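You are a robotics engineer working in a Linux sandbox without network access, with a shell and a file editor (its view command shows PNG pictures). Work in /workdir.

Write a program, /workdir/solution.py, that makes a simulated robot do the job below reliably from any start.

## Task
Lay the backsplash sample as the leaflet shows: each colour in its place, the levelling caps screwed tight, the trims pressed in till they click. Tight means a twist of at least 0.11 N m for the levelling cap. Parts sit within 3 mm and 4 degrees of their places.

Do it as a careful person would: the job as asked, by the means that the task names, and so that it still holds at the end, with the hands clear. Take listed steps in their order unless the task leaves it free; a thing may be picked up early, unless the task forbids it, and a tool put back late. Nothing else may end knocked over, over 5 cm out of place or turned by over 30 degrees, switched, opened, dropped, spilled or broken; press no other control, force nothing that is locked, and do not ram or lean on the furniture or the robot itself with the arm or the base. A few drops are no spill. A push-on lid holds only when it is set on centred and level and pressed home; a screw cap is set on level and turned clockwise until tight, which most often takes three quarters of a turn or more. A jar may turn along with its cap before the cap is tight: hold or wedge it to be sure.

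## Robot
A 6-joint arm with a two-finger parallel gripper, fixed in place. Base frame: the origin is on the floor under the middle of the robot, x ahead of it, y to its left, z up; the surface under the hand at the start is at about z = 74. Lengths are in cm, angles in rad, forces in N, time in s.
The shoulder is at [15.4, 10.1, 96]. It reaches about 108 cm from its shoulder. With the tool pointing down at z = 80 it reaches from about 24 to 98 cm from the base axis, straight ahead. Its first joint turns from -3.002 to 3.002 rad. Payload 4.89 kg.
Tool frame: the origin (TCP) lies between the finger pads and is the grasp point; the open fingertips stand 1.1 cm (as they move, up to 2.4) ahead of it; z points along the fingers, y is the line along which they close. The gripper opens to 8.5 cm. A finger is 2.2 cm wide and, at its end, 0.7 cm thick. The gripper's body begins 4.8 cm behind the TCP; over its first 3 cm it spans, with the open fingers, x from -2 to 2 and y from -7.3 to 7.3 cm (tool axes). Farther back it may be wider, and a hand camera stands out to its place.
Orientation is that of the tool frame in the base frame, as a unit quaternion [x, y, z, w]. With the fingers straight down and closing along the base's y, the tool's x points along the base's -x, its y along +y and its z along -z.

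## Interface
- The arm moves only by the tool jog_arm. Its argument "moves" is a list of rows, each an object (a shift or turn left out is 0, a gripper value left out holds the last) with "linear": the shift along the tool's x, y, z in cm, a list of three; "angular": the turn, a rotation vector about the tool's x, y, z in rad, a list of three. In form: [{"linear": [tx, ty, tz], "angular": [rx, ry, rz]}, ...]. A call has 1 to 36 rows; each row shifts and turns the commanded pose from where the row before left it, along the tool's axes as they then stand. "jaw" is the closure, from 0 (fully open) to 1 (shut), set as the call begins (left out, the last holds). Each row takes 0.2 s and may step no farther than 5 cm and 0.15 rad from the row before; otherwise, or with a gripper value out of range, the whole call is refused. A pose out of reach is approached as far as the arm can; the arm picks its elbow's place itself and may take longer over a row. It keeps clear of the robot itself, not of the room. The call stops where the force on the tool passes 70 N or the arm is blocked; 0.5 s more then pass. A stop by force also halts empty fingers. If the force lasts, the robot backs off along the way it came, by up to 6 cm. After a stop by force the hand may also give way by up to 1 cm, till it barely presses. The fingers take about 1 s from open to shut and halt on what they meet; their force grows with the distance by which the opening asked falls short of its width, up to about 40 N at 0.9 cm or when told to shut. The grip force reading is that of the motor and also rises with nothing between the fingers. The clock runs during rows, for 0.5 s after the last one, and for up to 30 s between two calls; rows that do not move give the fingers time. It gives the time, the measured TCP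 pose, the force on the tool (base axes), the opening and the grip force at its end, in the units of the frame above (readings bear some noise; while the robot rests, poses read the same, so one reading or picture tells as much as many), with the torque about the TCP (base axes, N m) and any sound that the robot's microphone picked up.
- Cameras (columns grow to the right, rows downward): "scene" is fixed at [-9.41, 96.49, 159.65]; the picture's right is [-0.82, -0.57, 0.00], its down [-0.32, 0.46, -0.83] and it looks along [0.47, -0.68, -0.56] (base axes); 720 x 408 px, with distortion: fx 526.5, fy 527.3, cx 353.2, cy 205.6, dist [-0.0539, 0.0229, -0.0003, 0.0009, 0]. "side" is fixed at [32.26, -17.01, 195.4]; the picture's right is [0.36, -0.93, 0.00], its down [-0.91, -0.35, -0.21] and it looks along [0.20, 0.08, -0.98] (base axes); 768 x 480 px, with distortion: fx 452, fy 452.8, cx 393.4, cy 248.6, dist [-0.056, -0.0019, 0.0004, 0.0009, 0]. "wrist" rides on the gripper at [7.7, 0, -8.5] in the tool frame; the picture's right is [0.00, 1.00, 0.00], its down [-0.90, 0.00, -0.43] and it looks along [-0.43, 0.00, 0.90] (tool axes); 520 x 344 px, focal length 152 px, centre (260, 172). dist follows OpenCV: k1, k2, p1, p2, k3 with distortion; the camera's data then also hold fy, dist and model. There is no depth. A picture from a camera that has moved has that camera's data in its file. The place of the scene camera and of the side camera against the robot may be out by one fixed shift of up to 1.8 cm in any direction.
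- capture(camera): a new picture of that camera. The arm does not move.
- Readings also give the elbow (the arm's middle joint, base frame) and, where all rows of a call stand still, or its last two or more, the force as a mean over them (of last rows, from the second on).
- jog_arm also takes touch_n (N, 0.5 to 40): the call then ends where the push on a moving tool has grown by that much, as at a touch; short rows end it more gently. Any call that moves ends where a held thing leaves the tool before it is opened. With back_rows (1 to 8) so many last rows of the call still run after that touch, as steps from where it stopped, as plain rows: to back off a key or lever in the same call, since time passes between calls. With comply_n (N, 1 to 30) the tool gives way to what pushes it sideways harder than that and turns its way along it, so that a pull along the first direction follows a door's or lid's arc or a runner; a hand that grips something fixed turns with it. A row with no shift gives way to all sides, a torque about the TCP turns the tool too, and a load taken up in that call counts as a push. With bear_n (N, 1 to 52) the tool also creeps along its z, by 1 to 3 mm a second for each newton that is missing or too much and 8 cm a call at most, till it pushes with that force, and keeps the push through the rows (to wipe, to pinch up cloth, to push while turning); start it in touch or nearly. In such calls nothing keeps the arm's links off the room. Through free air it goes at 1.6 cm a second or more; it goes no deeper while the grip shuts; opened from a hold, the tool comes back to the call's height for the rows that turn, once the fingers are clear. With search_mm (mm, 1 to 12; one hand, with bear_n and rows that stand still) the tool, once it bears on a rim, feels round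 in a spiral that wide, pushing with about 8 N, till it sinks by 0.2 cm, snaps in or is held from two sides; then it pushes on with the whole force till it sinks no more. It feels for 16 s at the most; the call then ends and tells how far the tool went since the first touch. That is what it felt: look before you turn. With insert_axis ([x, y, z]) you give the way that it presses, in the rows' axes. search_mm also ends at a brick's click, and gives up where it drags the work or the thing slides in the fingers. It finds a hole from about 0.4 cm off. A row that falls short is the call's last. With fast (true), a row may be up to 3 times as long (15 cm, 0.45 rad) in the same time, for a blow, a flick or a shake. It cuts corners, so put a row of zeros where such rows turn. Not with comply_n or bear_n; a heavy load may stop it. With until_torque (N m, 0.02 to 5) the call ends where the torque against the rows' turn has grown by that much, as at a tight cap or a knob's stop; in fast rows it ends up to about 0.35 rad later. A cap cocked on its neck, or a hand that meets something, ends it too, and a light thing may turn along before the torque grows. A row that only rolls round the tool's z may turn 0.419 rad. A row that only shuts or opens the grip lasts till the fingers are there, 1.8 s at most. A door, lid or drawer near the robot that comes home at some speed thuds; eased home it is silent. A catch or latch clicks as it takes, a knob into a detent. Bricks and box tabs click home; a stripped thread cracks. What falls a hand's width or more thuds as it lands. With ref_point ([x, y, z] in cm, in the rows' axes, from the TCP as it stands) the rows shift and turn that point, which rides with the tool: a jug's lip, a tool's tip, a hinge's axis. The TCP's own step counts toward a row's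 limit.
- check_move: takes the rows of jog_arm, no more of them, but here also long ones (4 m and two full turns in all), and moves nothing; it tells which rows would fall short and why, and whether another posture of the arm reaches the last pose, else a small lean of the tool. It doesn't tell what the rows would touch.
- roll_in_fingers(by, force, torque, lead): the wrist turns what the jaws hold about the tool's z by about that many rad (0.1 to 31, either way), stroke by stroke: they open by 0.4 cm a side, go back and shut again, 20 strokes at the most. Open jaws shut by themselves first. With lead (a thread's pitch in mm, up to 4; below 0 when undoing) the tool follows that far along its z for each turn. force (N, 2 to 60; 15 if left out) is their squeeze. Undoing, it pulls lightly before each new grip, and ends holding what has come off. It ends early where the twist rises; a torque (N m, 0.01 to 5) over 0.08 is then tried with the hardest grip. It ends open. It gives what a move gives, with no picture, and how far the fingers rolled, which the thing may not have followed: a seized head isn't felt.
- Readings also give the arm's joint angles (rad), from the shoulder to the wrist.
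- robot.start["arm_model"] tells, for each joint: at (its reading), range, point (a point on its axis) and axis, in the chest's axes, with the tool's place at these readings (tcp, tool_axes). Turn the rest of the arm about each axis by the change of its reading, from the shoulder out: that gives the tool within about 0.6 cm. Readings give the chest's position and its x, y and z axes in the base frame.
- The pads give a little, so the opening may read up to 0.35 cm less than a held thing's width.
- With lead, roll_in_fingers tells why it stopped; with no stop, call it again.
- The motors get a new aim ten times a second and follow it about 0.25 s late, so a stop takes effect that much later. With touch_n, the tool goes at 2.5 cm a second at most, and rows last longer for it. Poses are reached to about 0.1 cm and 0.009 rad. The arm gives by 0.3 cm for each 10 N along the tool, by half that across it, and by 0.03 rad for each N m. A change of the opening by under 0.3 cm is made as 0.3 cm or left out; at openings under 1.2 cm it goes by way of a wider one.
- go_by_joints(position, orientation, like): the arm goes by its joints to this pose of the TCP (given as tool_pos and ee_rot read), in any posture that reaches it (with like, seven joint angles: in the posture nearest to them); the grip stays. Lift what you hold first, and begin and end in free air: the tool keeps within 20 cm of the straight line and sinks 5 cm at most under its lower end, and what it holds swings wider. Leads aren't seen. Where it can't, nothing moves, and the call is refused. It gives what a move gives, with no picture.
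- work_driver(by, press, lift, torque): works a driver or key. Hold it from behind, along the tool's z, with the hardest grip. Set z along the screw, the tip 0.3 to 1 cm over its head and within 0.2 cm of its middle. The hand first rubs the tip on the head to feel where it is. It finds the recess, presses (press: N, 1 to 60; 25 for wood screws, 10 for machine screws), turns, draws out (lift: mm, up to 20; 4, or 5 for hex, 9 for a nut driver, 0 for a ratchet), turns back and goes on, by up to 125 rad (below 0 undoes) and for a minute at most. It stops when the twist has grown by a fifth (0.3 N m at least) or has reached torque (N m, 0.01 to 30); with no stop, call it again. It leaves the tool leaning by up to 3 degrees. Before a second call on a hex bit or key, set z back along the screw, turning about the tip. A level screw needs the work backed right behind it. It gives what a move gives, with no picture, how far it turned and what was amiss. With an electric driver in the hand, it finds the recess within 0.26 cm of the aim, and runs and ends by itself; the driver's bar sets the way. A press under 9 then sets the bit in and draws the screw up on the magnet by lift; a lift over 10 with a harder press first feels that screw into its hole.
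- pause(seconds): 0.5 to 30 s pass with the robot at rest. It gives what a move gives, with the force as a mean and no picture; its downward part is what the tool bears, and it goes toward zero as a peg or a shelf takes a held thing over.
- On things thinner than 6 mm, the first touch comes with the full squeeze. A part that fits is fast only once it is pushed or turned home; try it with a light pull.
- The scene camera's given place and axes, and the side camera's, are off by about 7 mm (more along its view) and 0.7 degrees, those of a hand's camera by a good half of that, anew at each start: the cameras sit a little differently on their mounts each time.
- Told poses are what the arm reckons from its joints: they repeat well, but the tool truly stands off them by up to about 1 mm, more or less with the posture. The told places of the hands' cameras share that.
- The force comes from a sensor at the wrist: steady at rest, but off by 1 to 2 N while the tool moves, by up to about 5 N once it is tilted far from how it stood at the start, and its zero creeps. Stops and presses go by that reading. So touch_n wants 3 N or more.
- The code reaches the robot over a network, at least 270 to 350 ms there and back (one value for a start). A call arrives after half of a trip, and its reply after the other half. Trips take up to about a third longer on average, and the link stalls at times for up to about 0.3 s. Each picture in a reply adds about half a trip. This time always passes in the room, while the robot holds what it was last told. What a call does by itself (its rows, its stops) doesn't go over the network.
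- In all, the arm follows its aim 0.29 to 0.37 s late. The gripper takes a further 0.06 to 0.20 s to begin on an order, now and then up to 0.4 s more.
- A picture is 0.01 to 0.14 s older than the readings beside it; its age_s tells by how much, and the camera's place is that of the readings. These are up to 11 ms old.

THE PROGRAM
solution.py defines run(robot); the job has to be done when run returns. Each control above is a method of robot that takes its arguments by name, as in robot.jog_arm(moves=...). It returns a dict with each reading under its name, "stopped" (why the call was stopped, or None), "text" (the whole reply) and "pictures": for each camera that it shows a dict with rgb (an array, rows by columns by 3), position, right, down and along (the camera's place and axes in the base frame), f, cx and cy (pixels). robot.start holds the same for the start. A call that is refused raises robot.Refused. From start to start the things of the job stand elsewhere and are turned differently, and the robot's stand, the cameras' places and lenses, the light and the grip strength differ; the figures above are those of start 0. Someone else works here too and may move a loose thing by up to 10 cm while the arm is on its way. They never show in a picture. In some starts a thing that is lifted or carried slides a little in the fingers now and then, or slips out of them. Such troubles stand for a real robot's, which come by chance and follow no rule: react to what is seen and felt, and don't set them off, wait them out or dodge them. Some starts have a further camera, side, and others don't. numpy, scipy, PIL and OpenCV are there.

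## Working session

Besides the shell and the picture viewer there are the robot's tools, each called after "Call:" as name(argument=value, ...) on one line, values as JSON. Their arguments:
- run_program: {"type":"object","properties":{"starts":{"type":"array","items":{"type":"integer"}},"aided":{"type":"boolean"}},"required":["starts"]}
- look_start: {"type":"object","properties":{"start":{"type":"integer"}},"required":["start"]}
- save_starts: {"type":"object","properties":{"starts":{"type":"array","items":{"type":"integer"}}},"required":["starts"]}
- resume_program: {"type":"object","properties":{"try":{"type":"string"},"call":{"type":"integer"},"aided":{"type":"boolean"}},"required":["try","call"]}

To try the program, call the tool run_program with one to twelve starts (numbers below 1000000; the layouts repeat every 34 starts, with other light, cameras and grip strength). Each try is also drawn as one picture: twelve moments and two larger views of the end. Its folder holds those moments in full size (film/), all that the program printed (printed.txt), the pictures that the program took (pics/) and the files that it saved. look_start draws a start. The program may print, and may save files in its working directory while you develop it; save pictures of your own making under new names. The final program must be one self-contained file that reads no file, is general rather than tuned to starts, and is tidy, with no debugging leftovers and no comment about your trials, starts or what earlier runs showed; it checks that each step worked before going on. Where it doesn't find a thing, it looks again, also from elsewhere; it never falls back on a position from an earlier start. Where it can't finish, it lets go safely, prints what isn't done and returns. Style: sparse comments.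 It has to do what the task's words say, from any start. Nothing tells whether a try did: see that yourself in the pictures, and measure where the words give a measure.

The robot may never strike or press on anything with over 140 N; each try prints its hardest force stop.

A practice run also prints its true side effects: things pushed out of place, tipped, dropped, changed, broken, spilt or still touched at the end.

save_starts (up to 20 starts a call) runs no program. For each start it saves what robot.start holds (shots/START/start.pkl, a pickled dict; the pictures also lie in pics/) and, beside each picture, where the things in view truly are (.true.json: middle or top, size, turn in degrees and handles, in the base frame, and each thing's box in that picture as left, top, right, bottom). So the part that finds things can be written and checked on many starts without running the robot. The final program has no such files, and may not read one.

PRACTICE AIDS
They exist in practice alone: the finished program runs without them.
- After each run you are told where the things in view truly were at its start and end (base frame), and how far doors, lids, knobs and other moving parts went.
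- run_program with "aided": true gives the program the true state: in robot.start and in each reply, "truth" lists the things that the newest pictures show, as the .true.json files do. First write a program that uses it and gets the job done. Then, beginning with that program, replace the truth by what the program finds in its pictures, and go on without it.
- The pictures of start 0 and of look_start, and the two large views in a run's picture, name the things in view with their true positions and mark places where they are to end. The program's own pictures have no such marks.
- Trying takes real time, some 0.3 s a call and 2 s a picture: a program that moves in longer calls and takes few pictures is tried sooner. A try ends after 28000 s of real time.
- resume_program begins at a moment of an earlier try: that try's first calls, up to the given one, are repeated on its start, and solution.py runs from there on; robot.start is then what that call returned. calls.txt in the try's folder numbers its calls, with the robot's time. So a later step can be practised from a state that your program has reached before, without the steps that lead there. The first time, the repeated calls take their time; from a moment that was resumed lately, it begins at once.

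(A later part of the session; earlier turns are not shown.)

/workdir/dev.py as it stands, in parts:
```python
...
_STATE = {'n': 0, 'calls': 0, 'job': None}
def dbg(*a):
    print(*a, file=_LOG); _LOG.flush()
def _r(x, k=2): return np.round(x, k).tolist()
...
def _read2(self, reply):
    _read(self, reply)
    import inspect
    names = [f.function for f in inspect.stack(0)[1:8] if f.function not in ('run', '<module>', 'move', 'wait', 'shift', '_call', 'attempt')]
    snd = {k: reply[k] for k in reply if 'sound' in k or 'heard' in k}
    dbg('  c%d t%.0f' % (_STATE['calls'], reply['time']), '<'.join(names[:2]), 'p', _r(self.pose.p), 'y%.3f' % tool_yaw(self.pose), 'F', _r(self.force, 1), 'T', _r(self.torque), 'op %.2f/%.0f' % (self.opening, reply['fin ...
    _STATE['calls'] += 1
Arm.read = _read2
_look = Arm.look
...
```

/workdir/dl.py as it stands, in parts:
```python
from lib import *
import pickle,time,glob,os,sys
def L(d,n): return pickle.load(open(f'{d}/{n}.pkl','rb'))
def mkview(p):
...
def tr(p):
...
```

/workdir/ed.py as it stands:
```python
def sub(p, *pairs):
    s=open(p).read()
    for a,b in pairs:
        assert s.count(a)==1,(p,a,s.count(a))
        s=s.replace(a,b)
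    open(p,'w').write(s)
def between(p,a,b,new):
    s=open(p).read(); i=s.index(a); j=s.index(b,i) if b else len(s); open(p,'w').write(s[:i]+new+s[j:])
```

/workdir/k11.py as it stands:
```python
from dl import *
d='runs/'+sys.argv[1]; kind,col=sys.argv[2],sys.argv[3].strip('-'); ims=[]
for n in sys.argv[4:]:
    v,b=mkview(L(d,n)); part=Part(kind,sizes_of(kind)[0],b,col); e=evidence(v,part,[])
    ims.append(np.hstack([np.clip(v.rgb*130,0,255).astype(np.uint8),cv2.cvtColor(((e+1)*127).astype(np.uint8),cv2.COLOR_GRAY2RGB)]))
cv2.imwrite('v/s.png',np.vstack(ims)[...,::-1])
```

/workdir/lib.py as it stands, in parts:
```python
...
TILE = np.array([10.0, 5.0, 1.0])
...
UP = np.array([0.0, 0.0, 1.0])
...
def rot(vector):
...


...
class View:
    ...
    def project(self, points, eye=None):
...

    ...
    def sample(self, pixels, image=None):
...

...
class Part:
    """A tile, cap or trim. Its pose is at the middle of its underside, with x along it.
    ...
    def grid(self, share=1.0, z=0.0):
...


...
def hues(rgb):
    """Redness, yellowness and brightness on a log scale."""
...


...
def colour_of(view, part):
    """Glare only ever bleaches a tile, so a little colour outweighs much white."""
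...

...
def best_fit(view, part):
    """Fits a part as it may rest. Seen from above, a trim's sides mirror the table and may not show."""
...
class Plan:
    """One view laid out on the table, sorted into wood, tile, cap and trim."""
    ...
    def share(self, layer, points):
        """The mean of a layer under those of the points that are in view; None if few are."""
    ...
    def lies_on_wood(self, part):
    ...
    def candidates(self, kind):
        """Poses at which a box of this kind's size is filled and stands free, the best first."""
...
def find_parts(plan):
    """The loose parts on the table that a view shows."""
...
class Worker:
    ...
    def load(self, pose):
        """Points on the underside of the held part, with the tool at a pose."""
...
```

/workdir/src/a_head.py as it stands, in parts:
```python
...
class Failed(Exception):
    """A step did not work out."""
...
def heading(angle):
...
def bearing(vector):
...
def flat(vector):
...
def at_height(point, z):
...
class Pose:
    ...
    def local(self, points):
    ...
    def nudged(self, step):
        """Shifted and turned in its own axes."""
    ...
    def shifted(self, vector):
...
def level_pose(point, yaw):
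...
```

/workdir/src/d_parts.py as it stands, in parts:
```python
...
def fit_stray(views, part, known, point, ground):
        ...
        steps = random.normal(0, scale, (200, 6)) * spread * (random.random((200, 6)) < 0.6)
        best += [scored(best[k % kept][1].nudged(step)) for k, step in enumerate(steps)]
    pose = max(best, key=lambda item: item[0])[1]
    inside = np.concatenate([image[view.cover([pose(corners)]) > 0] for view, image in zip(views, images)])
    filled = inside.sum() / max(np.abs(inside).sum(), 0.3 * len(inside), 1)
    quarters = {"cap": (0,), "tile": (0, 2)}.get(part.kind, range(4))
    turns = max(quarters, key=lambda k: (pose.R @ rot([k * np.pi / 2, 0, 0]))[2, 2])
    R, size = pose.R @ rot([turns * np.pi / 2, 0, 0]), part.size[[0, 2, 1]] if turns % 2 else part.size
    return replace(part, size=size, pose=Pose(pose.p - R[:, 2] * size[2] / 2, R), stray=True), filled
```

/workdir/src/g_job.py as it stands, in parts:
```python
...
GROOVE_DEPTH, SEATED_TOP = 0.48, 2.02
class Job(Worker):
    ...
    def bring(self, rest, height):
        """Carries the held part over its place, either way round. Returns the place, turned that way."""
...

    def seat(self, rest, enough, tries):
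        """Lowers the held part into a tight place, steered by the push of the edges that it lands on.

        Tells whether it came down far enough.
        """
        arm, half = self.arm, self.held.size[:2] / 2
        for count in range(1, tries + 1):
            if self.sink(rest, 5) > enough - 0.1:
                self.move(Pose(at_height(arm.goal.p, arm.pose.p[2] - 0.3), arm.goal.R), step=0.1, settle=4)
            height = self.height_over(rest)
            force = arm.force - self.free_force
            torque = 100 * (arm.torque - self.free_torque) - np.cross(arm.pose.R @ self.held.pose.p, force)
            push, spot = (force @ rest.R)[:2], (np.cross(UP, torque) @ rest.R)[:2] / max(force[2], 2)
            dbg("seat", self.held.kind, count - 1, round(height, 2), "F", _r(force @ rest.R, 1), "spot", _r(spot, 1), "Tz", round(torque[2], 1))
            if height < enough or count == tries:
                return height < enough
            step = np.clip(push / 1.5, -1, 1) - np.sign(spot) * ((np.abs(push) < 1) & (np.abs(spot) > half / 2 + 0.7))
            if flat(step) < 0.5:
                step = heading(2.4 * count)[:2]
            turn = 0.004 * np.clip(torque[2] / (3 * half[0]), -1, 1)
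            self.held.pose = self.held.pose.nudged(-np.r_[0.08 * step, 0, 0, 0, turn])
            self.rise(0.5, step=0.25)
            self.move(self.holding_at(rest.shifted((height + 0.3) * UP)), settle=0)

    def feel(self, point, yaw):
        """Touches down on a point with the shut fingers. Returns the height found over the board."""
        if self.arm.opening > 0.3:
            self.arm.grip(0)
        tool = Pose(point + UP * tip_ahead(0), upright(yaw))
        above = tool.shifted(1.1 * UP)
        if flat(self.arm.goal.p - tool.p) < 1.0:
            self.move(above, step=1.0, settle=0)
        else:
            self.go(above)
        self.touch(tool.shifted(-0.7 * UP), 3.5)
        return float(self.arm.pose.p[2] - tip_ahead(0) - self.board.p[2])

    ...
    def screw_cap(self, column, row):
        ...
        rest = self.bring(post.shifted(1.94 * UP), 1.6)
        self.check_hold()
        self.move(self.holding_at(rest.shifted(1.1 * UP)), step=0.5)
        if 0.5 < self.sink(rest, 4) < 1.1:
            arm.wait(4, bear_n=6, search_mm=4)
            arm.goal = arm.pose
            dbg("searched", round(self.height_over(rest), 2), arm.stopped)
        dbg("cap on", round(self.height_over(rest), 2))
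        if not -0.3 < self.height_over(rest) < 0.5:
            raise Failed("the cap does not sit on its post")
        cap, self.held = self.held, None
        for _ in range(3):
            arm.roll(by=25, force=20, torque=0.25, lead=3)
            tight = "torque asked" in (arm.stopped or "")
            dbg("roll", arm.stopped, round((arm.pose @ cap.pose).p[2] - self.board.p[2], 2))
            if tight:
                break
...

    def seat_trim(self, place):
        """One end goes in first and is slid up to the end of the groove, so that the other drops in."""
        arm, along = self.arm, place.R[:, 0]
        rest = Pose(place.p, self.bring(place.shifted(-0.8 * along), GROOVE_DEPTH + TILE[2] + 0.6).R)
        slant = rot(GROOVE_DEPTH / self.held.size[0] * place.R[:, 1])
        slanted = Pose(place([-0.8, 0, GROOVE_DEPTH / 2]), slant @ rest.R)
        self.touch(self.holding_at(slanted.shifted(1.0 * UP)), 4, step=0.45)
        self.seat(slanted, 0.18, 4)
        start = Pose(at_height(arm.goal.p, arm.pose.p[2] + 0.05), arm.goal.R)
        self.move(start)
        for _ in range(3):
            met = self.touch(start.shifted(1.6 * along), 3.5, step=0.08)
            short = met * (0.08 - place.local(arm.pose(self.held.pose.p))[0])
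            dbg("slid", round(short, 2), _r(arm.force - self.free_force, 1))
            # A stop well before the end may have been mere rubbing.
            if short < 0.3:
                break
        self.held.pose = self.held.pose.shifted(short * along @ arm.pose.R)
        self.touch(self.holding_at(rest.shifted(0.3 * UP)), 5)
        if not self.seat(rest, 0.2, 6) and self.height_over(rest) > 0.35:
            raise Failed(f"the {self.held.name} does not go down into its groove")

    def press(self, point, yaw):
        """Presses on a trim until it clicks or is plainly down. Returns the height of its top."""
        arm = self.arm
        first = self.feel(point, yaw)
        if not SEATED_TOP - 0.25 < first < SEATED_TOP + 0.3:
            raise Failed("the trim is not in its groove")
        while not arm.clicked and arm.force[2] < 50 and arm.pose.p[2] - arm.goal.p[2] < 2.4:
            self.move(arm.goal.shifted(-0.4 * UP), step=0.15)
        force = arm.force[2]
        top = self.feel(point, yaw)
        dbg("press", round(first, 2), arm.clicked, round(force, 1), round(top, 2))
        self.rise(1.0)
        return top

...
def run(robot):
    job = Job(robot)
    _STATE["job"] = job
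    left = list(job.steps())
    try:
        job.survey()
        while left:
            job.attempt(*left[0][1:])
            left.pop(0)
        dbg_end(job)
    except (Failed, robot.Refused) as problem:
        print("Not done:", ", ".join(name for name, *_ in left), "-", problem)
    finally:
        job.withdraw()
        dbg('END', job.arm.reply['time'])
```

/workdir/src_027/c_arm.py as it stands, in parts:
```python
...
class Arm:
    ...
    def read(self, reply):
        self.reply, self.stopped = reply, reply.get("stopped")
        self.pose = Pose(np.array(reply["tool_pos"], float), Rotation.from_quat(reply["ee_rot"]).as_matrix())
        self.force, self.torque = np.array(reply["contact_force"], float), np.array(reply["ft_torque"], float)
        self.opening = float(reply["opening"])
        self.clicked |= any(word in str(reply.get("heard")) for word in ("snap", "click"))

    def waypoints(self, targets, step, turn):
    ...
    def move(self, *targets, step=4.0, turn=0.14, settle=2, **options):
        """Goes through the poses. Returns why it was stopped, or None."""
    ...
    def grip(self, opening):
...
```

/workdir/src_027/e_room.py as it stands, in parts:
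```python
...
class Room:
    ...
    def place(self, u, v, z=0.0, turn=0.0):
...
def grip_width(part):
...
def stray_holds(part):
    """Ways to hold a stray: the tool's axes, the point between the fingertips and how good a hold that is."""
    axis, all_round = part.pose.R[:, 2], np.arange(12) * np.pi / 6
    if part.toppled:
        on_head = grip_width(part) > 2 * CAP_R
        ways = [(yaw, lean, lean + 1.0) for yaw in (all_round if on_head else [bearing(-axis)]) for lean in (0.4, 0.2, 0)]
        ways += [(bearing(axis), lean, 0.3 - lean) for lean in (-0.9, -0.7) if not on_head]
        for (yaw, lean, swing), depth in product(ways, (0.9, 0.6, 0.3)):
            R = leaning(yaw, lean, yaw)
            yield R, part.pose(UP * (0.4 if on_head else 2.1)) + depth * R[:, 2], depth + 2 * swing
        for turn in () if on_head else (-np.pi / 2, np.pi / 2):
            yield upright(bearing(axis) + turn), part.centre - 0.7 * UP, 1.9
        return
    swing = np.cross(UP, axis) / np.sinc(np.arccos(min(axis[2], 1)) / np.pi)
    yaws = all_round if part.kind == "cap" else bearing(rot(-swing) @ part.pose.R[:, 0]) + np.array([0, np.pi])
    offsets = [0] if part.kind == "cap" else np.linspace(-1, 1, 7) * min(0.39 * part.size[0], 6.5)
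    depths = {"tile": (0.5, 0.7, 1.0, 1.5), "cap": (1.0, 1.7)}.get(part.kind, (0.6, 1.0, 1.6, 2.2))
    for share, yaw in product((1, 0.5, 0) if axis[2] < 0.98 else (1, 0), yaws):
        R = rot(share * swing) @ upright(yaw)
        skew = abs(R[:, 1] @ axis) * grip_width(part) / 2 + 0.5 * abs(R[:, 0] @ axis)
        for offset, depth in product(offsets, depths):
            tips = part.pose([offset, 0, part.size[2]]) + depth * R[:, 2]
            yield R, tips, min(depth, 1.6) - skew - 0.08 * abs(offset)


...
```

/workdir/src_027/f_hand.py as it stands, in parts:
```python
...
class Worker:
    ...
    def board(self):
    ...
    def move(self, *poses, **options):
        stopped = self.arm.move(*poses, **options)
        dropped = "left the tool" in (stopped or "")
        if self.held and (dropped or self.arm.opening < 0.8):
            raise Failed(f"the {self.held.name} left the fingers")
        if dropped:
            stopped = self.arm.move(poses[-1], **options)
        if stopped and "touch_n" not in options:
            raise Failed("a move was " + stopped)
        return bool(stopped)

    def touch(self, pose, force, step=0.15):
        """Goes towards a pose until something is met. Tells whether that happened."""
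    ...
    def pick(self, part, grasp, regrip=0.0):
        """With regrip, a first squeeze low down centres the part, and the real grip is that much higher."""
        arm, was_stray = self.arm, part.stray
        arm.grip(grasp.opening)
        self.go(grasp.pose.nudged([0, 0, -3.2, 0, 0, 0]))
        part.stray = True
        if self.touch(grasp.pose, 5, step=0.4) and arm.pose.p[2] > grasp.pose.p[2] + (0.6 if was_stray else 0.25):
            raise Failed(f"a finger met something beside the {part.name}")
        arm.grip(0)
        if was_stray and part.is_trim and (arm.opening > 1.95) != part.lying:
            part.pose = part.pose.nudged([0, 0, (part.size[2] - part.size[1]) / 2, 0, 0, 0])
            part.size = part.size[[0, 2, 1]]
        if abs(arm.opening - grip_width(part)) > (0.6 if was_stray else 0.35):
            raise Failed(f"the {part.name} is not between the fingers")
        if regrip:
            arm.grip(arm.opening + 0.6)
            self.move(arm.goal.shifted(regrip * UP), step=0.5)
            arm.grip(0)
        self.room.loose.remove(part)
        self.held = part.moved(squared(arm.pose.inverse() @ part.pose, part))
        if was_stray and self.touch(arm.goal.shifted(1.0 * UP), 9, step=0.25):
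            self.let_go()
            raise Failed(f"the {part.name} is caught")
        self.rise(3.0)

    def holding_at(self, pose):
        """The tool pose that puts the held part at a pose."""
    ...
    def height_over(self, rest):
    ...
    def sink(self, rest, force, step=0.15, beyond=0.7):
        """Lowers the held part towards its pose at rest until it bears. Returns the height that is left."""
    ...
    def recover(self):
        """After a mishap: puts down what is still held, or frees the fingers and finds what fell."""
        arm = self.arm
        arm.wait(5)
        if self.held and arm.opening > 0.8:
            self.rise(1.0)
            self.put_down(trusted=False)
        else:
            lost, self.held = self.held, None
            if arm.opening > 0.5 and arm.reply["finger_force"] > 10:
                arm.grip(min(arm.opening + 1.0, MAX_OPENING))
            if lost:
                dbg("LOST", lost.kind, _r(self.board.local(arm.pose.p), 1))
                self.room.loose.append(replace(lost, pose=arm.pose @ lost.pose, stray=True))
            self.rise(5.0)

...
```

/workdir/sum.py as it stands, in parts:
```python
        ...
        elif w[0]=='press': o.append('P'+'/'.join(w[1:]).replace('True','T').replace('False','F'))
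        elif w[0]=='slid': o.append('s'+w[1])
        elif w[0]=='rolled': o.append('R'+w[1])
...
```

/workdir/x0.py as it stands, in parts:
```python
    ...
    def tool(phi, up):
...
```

```bash
cd /workdir && python3 - <<'E'
from ed import *
sub('src/c_arm.py',
('''        self.reply, self.stopped = reply, reply.get("stopped")
''','''        self.stopped = reply.get("stopped")
'''),
('''        self.opening = float(reply["opening"])
''','''        self.opening = float(reply["opening"])
        self.holds = self.opening > 0.8 and reply["finger_force"] > 8
'''))
sub('src/f_hand.py',
("        if self.held and (dropped or self.arm.opening < 0.8):","        if self.held and (dropped or not self.arm.holds):"),
('''        arm.grip(0)
        if was_stray and part.is_trim''','''        # Fingers told to shut on a flat tile would snap over its edge if it slid.
        arm.grip(TILE[1] - 0.45 if part.kind == "tile" else 0)
        if was_stray and part.is_trim'''),
("        if abs(arm.opening - grip_width(part)) > (0.6 if was_stray else 0.35):","        if not arm.holds or abs(arm.opening - grip_width(part)) > (0.6 if was_stray else 0.35):"),
("        if self.held and arm.opening > 0.8:","        if self.held and arm.holds:"),
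('''            if arm.opening > 0.5 and arm.reply["finger_force"] > 10:''',"            if arm.holds:"))
sub('src/d_parts.py',
("    return replace(part, size=size, pose=Pose(pose.p - R[:, 2] * size[2] / 2, R), stray=True), filled",
 "    # Blur swells the patch, which makes the part seem a little nearer than it is.\n    return replace(part, size=size, pose=Pose(pose.p - 0.15 * UP - R[:, 2] * size[2] / 2, R), stray=True), filled"))
sub('src/e_room.py',
("            yield R, tips, min(depth, 1.6) - skew - 0.08 * abs(offset)","            yield R, tips, min(depth, 1.6) + min(depth, 0.7) - skew - 0.08 * abs(offset)"))
sub('src/g_job.py',
("if not -0.3 < self.height_over(rest) < 0.5:","if not -0.55 < self.height_over(rest) < 0.5:"),
("    def seat(self, rest, enough, tries):","    def seat(self, rest, enough, tries, sweep=False):"),
("        Tells whether it came down far enough.\n","        With sweep it is tried ever farther to both sides instead. Tells whether it came down far enough.\n"),
('''            self.held.pose = self.held.pose.nudged(-np.r_[0.08''','''            if sweep:
                step, turn = np.array([0, 1.5 * count * (-1) ** count]), 0
            self.held.pose = self.held.pose.nudged(-np.r_[0.08'''),
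("dbg('END', job.arm.reply['time'])","dbg('END', _STATE['time'])"))
between('src/g_job.py','    def seat_trim(self, place):','    def press(self','''    def seat_trim(self, place):
        """One end goes in first and is slid up to the end of the groove, so that the other drops in.

        A touch on the tiles beforehand tells how high the trim sits in the fingers.
        """
        arm, along = self.arm, place.R[:, 0]
        inwards = heading(bearing(self.board.p - place.p))
        bed = self.bring(place.shifted(2.3 * inwards + (GROOVE_DEPTH + TILE[2]) * UP), 1.0)
        self.held.pose = self.held.pose.nudged([0, 0, -self.sink(bed, 4), 0, 0, 0])
        dbg("bed", _r(self.held.pose.p))
        rest = Pose(place.p, bed.R)
        slant = rot(GROOVE_DEPTH / self.held.size[0] * place.R[:, 1])
        slanted = Pose(place([-0.8, 0, GROOVE_DEPTH / 2]), slant @ rest.R)
        self.move(self.holding_at(bed.shifted(0.7 * UP)), self.holding_at(slanted.shifted(2.0 * UP)), step=1.0)
        self.touch(self.holding_at(slanted.shifted(1.0 * UP)), 4, step=0.45)
        if not self.seat(slanted, 0.18, 7, sweep=True):
            raise Failed(f"the {self.held.name} does not find its groove")
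        start = Pose(at_height(arm.goal.p, arm.pose.p[2] + 0.05), arm.goal.R)
        self.move(start)
        # A stop well before the end is mere rubbing.
        for force in (3.5, 5, 7):
            met = self.touch(start.shifted(1.6 * along), force, step=0.08)
            short = met * (0.08 - place.local(arm.pose(self.held.pose.p))[0])
            dbg("slid", round(short, 2), _r(arm.force - self.free_force, 1))
            if short < 0.3:
                self.held.pose = self.held.pose.shifted(short * along @ arm.pose.R)
                break
        self.touch(self.holding_at(rest.shifted(0.3 * UP)), 5)
        if not self.seat(rest, 0.22, 6):
            raise Failed(f"the {self.held.name} does not go down into its groove")

''')
sub('dev.py',("    _STATE['calls'] += 1\nArm.read","    _STATE['calls'] += 1; _STATE['time'] = reply['time']\nArm.read"))
E
grep -n 'reply' src/*.py | grep -v c_arm; grep -h '^seat \(short\|long\)' -A1 runs/02[78]_*/log.txt | grep -B1 'grip<let_go' | grep '^seat' | awk '{printf "%s ",$4}'; ./build.sh dev.py; python3 -c "import solution"; rm -f log.txt
```

```text
0.12 0.1 -0.01 0.1 -0.02 0.09 -0.05 0.22 0.3 0.12 0.12 0.12 0.1 -0.03 0.11 0.11 0.09 -0.03 0.1 0.11 0.1 0.12 0.15 0.11 -0.0 0.07 0.08 0.09 0.11 -0.02 0.09 0.09 0.19 0.09 0.21 0.11 0.1 0.23 0.22 -0.02 0.1 0.11 0.12 0.11 0.1 0.1 0.11 0.14 0.14 0.09 0.1 0.09 0.15 0.1 -0.06 0.04 0.09 0.1 -0.03 0.24 0.2 0.1 0.1 -0.0 0.11 0.07 0.08 0.09 0.11 0.1 0.1 0.1 0.09 0.11 -0.02 0.09 0.08 0.14 0.1 0.09 0.19 -0.03 0.11 0.11 0.1 0.12 0.13 0.1 -0.05 0.1 0.11 0.1 0.1 0.1 
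```

```bash
cd /workdir && python3 - <<'E'
from ed import *
sub('src/g_job.py',
('''        self.held.pose = self.held.pose.nudged([0, 0, -self.sink(bed, 4), 0, 0, 0])
        dbg("bed", _r(self.held.pose.p))
''','''        low = self.sink(bed, 4) + 0.03
        self.held.pose = self.held.pose.nudged([0, 0, -low, 0, 0, 0])
        dbg("bed", round(low, 2))
'''),("self.seat(rest, 0.22, 6)","self.seat(rest, 0.18, 6)"))
sub('sum.py',("        elif w[0]=='slid'","        elif w[0]=='bed': o.append('b'+w[1])\n        elif w[0]=='slid'"))
E
./build.sh dev.py; python3 -c "import solution"; rm -f log.txt
```

```text
(no output)
```

Call:
run_program(starts=[109,125], aided=true)

```text
start 109: the program ran to its end; ended at 2020 s after 689 calls; force stops 0; side effects: none; picture: runs/035_start109/film.png
truly, at the start (base frame, cm): backsplash tile middle [66.2, 60.1, 74.5], turned -7.0 degrees; backsplash tile middle [61.7, 78.0, 74.5], turned -174.0 degrees; backsplash tile middle [42.3, 61.8, 74.5], turned -70.0 degrees; backsplash tile middle [49.6, 7.1, 74.5], turned -174.0 degrees; backsplash tile middle [76.6, 48.1, 74.5], turned -178.0 degrees; backsplash tile middle [74.6, 73.9, 74.5], turned 60.0 degrees; backsplash tile middle [83.9, 62.0, 74.5], turned 149.0 degrees; backsplash tile middle [82.0, 0.1, 74.5], turned 91.0 degrees; backsplash tile middle [63.8, -15.0, 74.5], turned 0.0 degrees; levelling cap middle [57.9, -1.4, 75.3], turned -144.0 degrees; levelling cap middle [77.0, -30.2, 75.3], turned -173.0 degrees; levelling cap middle [47.5, -6.8, 75.3], turned -35.0 degrees; levelling cap middle [50.4, -22.1, 75.3], turned 82.0 degrees; long trim middle [82.8, 25.3, 75.2], turned -93.0 degrees; short trim middle [75.0, -15.4,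 74.7], turned -154.0 degrees; short trim middle [91.4, -10.5, 74.7], turned 105.0 degrees
truly, at the end (base frame, cm): backsplash tile middle [67.6, 14.7, 76.5], turned 90.0 degrees; backsplash tile middle [62.2, 14.7, 76.5], turned -90.0 degrees; backsplash tile middle [62.2, 35.4, 76.5], turned -90.0 degrees; backsplash tile middle [72.9, 25.1, 76.5], turned -90.0 degrees; backsplash tile middle [67.6, 25.0, 76.5], turned -90.0 degrees; backsplash tile middle [62.2, 25.0, 76.5], turned 90.0 degrees; backsplash tile middle [72.9, 14.7, 76.5], turned 90.0 degrees; backsplash tile middle [72.9, 35.4, 76.5], turned -90.0 degrees; backsplash tile middle [67.5, 35.4, 76.5], turned 90.0 degrees; levelling cap middle [70.2, 19.8, 78.3], turned -64.0 degrees; levelling cap middle [64.8, 19.8, 78.3], turned 76.0 degrees; levelling cap middle [70.2, 30.2, 78.3], turned 12.0 degrees; levelling cap middle [64.8, 30.2, 78.3], turned -178.0 degrees; long trim middle [76.4, 25.0, 76.8], turned -90.0 degrees; short trim middle [67.5, 41.4, 76.8], turned 90.0 degrees; short trim middle [67.6, 8.7, 76.8], turned -90.0 degrees

start 125: the program ran to its end; ended at 1780 s after 619 calls; force stops 0; side effects: none; picture: runs/035_start125/film.png
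truly, at the start (base frame, cm): backsplash tile middle [60.9, 67.6, 74.5], turned -11.0 degrees; backsplash tile middle [88.5, 41.2, 74.5], turned -10.0 degrees; backsplash tile middle [81.8, 67.9, 74.5], turned 95.0 degrees; backsplash tile middle [61.7, -18.2, 74.5], turned -169.0 degrees; backsplash tile middle [57.6, 42.9, 74.5], turned -83.0 degrees; backsplash tile middle [70.3, 53.4, 74.5], turned 86.0 degrees; backsplash tile middle [89.5, 50.7, 74.5], turned 8.0 degrees; backsplash tile middle [74.9, -11.2, 74.5], turned 29.0 degrees; backsplash tile middle [64.0, -31.4, 74.5], turned 160.0 degrees; levelling cap middle [71.7, -39.0, 75.3], turned 79.0 degrees; levelling cap middle [54.1, -1.5, 75.3], turned -159.0 degrees; levelling cap middle [100.9, -15.6, 75.3], turned 101.0 degrees; levelling cap middle [73.3, -20.3, 75.3], turned -31.0 degrees; long trim middle [90.8, 11.6, 75.2], turned -107.0 degrees; short trim middle [92.3, -15.3, 74.7], turned -178.0 degrees; short trim middle [86.3, -15.5, 75.2], turned -15.0 degrees
truly, at the end (base frame, cm): backsplash tile middle [67.2, 15.0, 76.5], turned 90.0 degrees; backsplash tile middle [67.2, 4.7, 76.5], turned -90.0 degrees; backsplash tile middle [67.1, 25.4, 76.5], turned 90.0 degrees; backsplash tile middle [72.5, 25.4, 76.5], turned -90.0 degrees; backsplash tile middle [72.5, 15.1, 76.5], turned -90.0 degrees; backsplash tile middle [77.8, 25.4, 76.5], turned 90.0 degrees; backsplash tile middle [77.9, 4.7, 76.5], turned -90.0 degrees; backsplash tile middle [72.5, 4.7, 76.5], turned -90.0 degrees; backsplash tile middle [77.9, 15.0, 76.5], turned 90.0 degrees; levelling cap middle [69.8, 20.2, 78.3], turned 169.0 degrees; levelling cap middle [75.2, 20.2, 78.3], turned -77.0 degrees; levelling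 cap middle [69.8, 9.8, 78.3], turned 91.0 degrees; levelling cap middle [75.2, 9.8, 78.3], turned -106.0 degrees; long trim middle [81.3, 15.0, 76.8], turned -90.0 degrees; short trim middle [72.5, -1.3, 76.8], turned 90.0 degrees; short trim middle [72.5, 31.4, 76.8], turned -90.0 degrees
```

```bash
cd /workdir && cp -r src src_035 && python3 sum.py 035; grep -h '^seat' runs/035_*/log.txt | awk '{printf "%s%s:%s ",substr($2,1,1),$3,$4}'; echo; grep -h 'bring<lay_tile' runs/035_*/log.txt | awk '{printf "%s ",$NF}' | head -c 400; grep -h 'bring<lay_tile' runs/035_*/log.txt | grep -o 'op [0-9./]*' | tr '\n' ' '
```

```text
## start109 
 c81 PROBLEM lay_rows the teal tile is not between the fingers c94 STRAY teal tile p27 at [-37.5, -10.8, -1.6] fill 0.96 err [-0.1, 0.1, -0.1] yaw 0 tilt 3/0 f-amber c190 hold tile amber [0.14, -0.0, -0.4] [0.0, 0.015, -0.003] 0.91 f-teal c303 STRAY amber tile p70 at [-36.7, -25.3, -1.3] fill 0.94 err [-0.1, -0.0, 0.2] yaw -1 tilt 11/0 c311 STRAY amber tile p74 at [-36.8, -25.3, -1.5] fill 0.92 err [-0.1, 0.1, 0.0] yaw 1 tilt 5/0 f-amberS c326 STRAY amber tile p78 at [-32.9, -25.4, -1.6] fill 0.92 err [-0.1, 0.0, -0.1] yaw 1 tilt 2/0 f-amberS 
 c331 PROBLEM lay_rows the amber tile left the fingers c332 LOST tile [-29.2, -24.0, 1.3] c344 STRAY amber tile p83 at [-32.8, -25.3, -1.6] fill 0.93 err [-0.1, 0.1, -0.1] yaw 1 tilt 2/0 f-amberS f-white 
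 c447 PROBLEM screw_cap the cap left the fingers c448 LOST cap [21.4, -13.6, 7.0] c460 STRAY cap p101 at [30.2, -12.7, -0.8] fill 0.90 err [-0.0, -0.0, -0.1] yaw -16 tilt 0/0 b0.06 s0.1 P2.13/T/28.7/2.02 R-1 b0.05 s0.12 P2.11/T/12.9/2.01 R1 b0.7 s0.21 P2.12/T/17.2/2.02 c689 END 2020.0 FIN n16 e0.11 y0.0  | 
## start125 f-amber f-amber c285 pushed (0, -1) 1 0.61 0.62 True f-cap c401 STRAY cap p65 at [30.0, 0.1, -0.6] fill 0.89 err [0.1, 0.0, 0.0] yaw 60 tilt 3/0 b-0.0 s0.18 P2.18/T/28.9/2.08 b0.49 s0.13 P2.18/T/14.3/2.07 R1 b0.36 s0.15 P2.05/F/50.5/2.06 R1 R1 b0.02 s0.21 P2.19/T/15.0/2.08 c619 END 1779.4 FIN n16 e0.11 y0.1  | 
t0:-0.0 t0:0.01 t0:-0.04 t0:0.01 t0:-0.02 t0:0.4 t0:0.07 t0:0.02 t0:-0.02 l0:-0.05 l0:0.04 s0:-0.07 s0:0.04 s0:-0.64 s0:-0.58 t0:-0.01 t0:0.03 t0:-0.0 t0:0.03 t0:-0.0 t0:-0.01 t0:0.09 t0:-0.02 t0:-0.0 l0:0.0 l0:0.09 s0:-0.04 s0:0.07 s0:-0.05 s0:-0.05 s0:-0.02 s0:0.07 
5.00/20 5.00/20 5.00/19 5.00/20 5.00/20 5.00/20 5.00/20 5.00/20 5.00/20 4.99/20 4.99/21 4.99/20 4.99/21 4.99/21 4.99/20 4.99/20 4.99/20 4.99/21 op 5.00/20 op 5.00/20 op 5.00/19 op 5.00/20 op 5.00/20 op 5.00/20 op 5.00/20 op 5.00/20 op 5.00/20 op 4.99/20 op 4.99/21 op 4.99/20 op 4.99/21 op 4.99/21 op 4.99/20 op 4.99/20 op 4.99/20 op 4.99/21 
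```

```bash
cd /workdir && awk '/c283 /,/c333 /' runs/035_start109/log.txt | grep -v '^  c[0-9]* t.*\(look_at\|grip\)' | cut -c1-150; grep -B3 '^bed 0.7' runs/035_start109/log.txt | cut -c1-160; grep '^board' runs/035_start109/log.txt; python3 k11.py 035_start109 tile amber p70 p74
```

```text
  c283 PIC p60 _look4<look_at
  c285 PIC p61 _look4<look_at
  c287 PIC p62 _look4<look_at
  c289 PIC p63 _look4<look_at
  c291 PIC p64 _look4<look_at
  c293 PIC p65 _look4<look_at
  c295 PIC p66 _look4<look_at
  c297 PIC p67 _look4<look_at
  c299 PIC p68 _look4<look_at
  c301 PIC p69 _look4<look_at
  c303 PIC p70 _look4<look_at
STRAY amber tile p70 at [-36.7, -25.3, -1.3] fill 0.94 err [-0.1, -0.0, 0.2] yaw -1 tilt 11/0
  c305 PIC p71 _look4<look_at
  c307 PIC p72 _look4<look_at
  c309 PIC p73 _look4<look_at
  c311 PIC p74 _look4<look_at
STRAY amber tile p74 at [-36.8, -25.3, -1.5] fill 0.92 err [-0.1, 0.1, 0.0] yaw 1 tilt 5/0
fetch amber tile True (-0.03, 5.6, [0.0, -0.1, 0.3])
  c313 t785 go<drag p [42.26, 61.92, 79.45] y1.038 F [0.5, 0.6, 0.7] T [-0.04, 0.07, -0.01] op 0.00/28  
  c314 t789 touch<drag p [42.27, 61.91, 77.41] y1.038 F [0.0, 0.2, 1.6] T [0.02, -0.04, 0.0] op 0.00/27 stopped in row 17: the force on the tool chang
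  c315 t790 drag<fetch p [42.27, 61.9, 77.4] y1.038 F [-2.5, 0.9, 7.6] T [0.02, -0.02, 0.02] op 0.00/24  
  c316 t794 touch<drag p [42.29, 58.07, 77.4] y1.038 F [0.4, 3.1, 6.2] T [0.03, 0.1, -0.03] op 0.00/25  
  c317 t795 rise<drag p [42.25, 57.89, 79.08] y1.038 F [-0.3, -0.5, -0.2] T [0.09, -0.04, -0.02] op 0.00/27  
  c320 PIC p75 _look4<look_at
  c322 PIC p76 _look4<look_at
  c324 PIC p77 _look4<look_at
  c326 PIC p78 _look4<look_at
STRAY amber tile p78 at [-32.9, -25.4, -1.6] fill 0.92 err [-0.1, 0.0, -0.1] yaw 1 tilt 2/0
fetch amber tile True (0.66, 7.8, [3.9, 0.0, 0.3])
  c328 t830 go<pick p [43.59, 54.29, 79.52] y1.933 F [0.4, -0.4, 0.5] T [0.07, 0.06, 0.0] op 7.85/0  
  c329 t833 touch<pick p [43.63, 54.29, 76.31] y1.933 F [0.0, 0.3, 0.7] T [-0.03, -0.01, 0.0] op 7.85/0  
  c331 t838 touch<pick p [43.61, 54.32, 77.26] y1.933 F [-0.2, -0.2, 0.7] T [0.05, -0.04, -0.02] op 4.53/0 stopped in row 6: the held thing left the t
PROBLEM lay_rows the amber tile left the fingers
  c332 t840 recover<_run_code p [43.61, 54.31, 77.27] y1.933 F [-0.1, -0.3, 0.6] T [0.06, -0.02, -0.02] op 4.53/0  
LOST tile [-29.2, -24.0, 1.3]
  c333 t842 rise<recover p [43.62, 54.31, 82.29] y1.933 F [-0.4, -0.3, 0.1] T [0.08, -0.05, -0.01] op 4.53/0  
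  c654 t1937 go<bring p [67.58, 11.02, 81.92] y-0.002 F [0.4, 0.1, -0.7] T [0.0, 0.02, 0.0] op 1.40/33  
  c655 t1939 bring<seat_trim p [67.57, 11.02, 81.92] y-0.002 F [0.5, -0.3, -0.7] T [0.06, 0.03, 0.0] op 1.40/33  
  c656 t1941 touch<sink p [67.57, 11.03, 81.65] y-0.002 F [-0.4, 0.1, -1.0] T [-0.01, -0.09, 0.0] op 1.40/33 stopped in row 5: the force on the tool changed by 
bed 0.7
board [67.56, 25.06, 76.02] -1.5714 leaflet [-3.2, 19.8, -2.0] ['t8', 'w8', 'a8', 't5', 'a6', 't6', 'c7', 's7', 'w4', 'c4', 'w5', 's4', 'l5', 'c4', 'c2']
```

View /workdir/v/s.png

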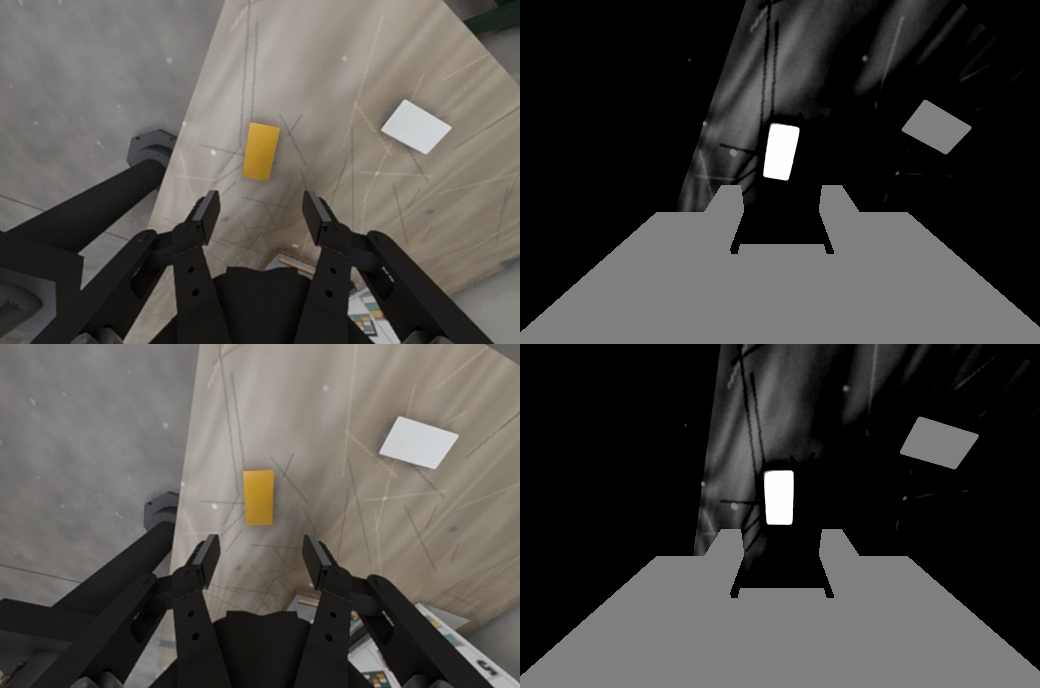

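```bash
cd /workdir && python3 - <<'E'
from dl import *
d='runs/035_start109'
for k in list(range(7,15))+list(range(50,68)):
    p=L(d,'p%d'%k); v,b=mkview(p)
    if 'tour' not in p['who']: continue
    if b is None: continue
    pl=Plan(v,b); P=find_parts(pl); c=b([-36.7,-25.3,-1])
    vis=pl.share(pl.maps['tile'],Part('tile',TILE,level_pose(c,b.yaw)).grid())
    print(k,b.local(v.tool.p).round(0),vis and round(vis,2),[(q.name,b.local(q.pose.p).round(1).tolist()) for q in P if flat(q.pose.p-c)<15])
E
python3 - <<'E'
import glob,json,numpy as np
from dl import *
R=[]
for f in sorted(glob.glob('shots/*/pics/000_side.true.json'))+sorted(glob.glob('shots/*/pics/000_scene.true.json')):
    T=json.load(open(f)); T=T['things'] if isinstance(T,dict) else T
    B=[t for t in T if 'board' in t['name']]
    if not B: continue
    c=np.array(B[0]['centre']); y=np.radians(B[0]['yaw'])
    if heading(y+np.pi/2)@c<0: y+=np.pi
    b=level_pose(c,y)
    R+=[b.local(t['centre'])[:2]+[0,.65] for t in T if any(k in t['name'] for k in('tile','cap','trim'))]
R=np.unique(np.round(R),axis=0); H=np.histogram2d(R[:,1],R[:,0],[np.arange(-32,41,8),np.arange(-64,65,8)])[0].astype(int)
for v,row in zip(np.arange(-32,41,8),H): print('%4d'%v,' '.join('%2d'%x for x in row))
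E
```

```text
7 [-12. -14.  33.] 0.7 []
8 [-38. -10.  33.] 0.63 []
9 [-30.   6.  33.] None []
10 [-8.  8. 33.] 0.78 []
11 [16.  8. 33.] None []
12 [38. 16. 33.] None []
13 [40. -8. 33.] None []
14 [ 14. -14.  33.] 0.47 []
50 [-38. -10.  33.] 0.65 []
51 [-30.   6.  33.] None []
52 [-8.  8. 33.] 0.76 []
53 [16.  8. 33.] None []
54 [38. 16. 33.] None []
55 [40. -8. 33.] None []
56 [ 14. -14.  33.] 0.48 []
58 [ -5. -10.  29.] 0.71 []
59 [-31.  -7.  29.] 0.61 []
60 [-23.   9.  30.] None []
61 [-1. 11. 30.] None []
62 [23. 11. 30.] None []
63 [45. 19. 29.] None []
64 [47. -5. 29.] None []
65 [ 21. -11.  30.] None []
67 [-19. -18.  30.] 0.68 []Traceback (most recent call last):
  File "<stdin>", line 12, in <module>
IndexError: too many indices for array: array is 1-dimensional, but 2 were indexed
```

```bash
cd /workdir && python3 - <<'E'
from dl import *
d='runs/035_start109'; ims=[]
for k in (8,67):
    p=L(d,'p%d'%k); v,b=mkview(p); pl=Plan(v,b); c=b([-36.7,-25.3,-1])
    m=np.dstack([pl.maps['cap'],pl.maps['tile'],pl.warm*0.4])*(pl.valid*pl.outside)[...,None]+0.2*~pl.valid[...,None]
    ims.append(np.hstack([np.clip(v.rgb*130,0,255).astype(np.uint8),cv2.resize((m[::-1]*255).astype(np.uint8),(574,344))]))
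    px=v.project(c); print([np.round(np.median(x),2) for x in hues(v.sample(px[None,None]+np.random.normal(0,2,(1,50,2)))[0])])
    for pose in pl.candidates('tile'):
        if flat(pose.p-c)<4:
            part=Part('tile',TILE,pose); part.colour=colour_of(v,part); f,a,e=best_fit(v,part); print(k,part.colour,a,e,pl.lies_on_wood(f),b.local(f.pose.p).round(1)); break
cv2.imwrite('v/s.png',np.vstack(ims)[...,::-1])
E
ls shots | head -3; ls shots/0 shots/0/pics 2>/dev/null | head -20; awk '/c180 /,/c262 /' runs/035_start109/log.txt | grep -v '^  c\|^tile\|^track' | cut -c1-100
```

```text
[np.float32(-0.06), np.float32(-0.11), np.float32(0.67)]
8 white 1.0 2 False [-36.8 -25.4  -2. ]
[np.float32(0.24), np.float32(0.87), np.float32(0.24)]
67 amber 1.0 2 False [-36.8 -25.4  -2. ]
0
1
10
shots/0:
pics
start.pkl

shots/0/pics:
000_scene.json
000_scene.png
000_scene.true.json
000_side.json
000_side.png
000_side.true.json
000_wrist.json
000_wrist.png
000_wrist.true.json
hold tile amber [0.14, -0.0, -0.4] [0.0, 0.015, -0.003] 0.91
seat tile 0 0.4 F [0.5, -3.0, 9.4] spot [-2.0, 2.5] Tz 6.9
top 1 1 0.98
pushed (0, 1) 1 0.68 -0.03 False
pushed (-1, 1) 1 1.38 -0.03 False
pushed (1, 1) 1 1.33 -0.0 False
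pushed (-1, 1) 0 0.5 -0.05 True
pushed (1, 1) 0 0.46 -0.01 True
fetch teal tile False None
hold tile teal [0.04, -0.01, -0.1] [0.0, -0.002, 0.005] 0.91
seat tile 0 0.07 F [-0.6, 0.1, 1.8] spot [5.2, -0.1] Tz 2.0
top 0 -1 0.98
```

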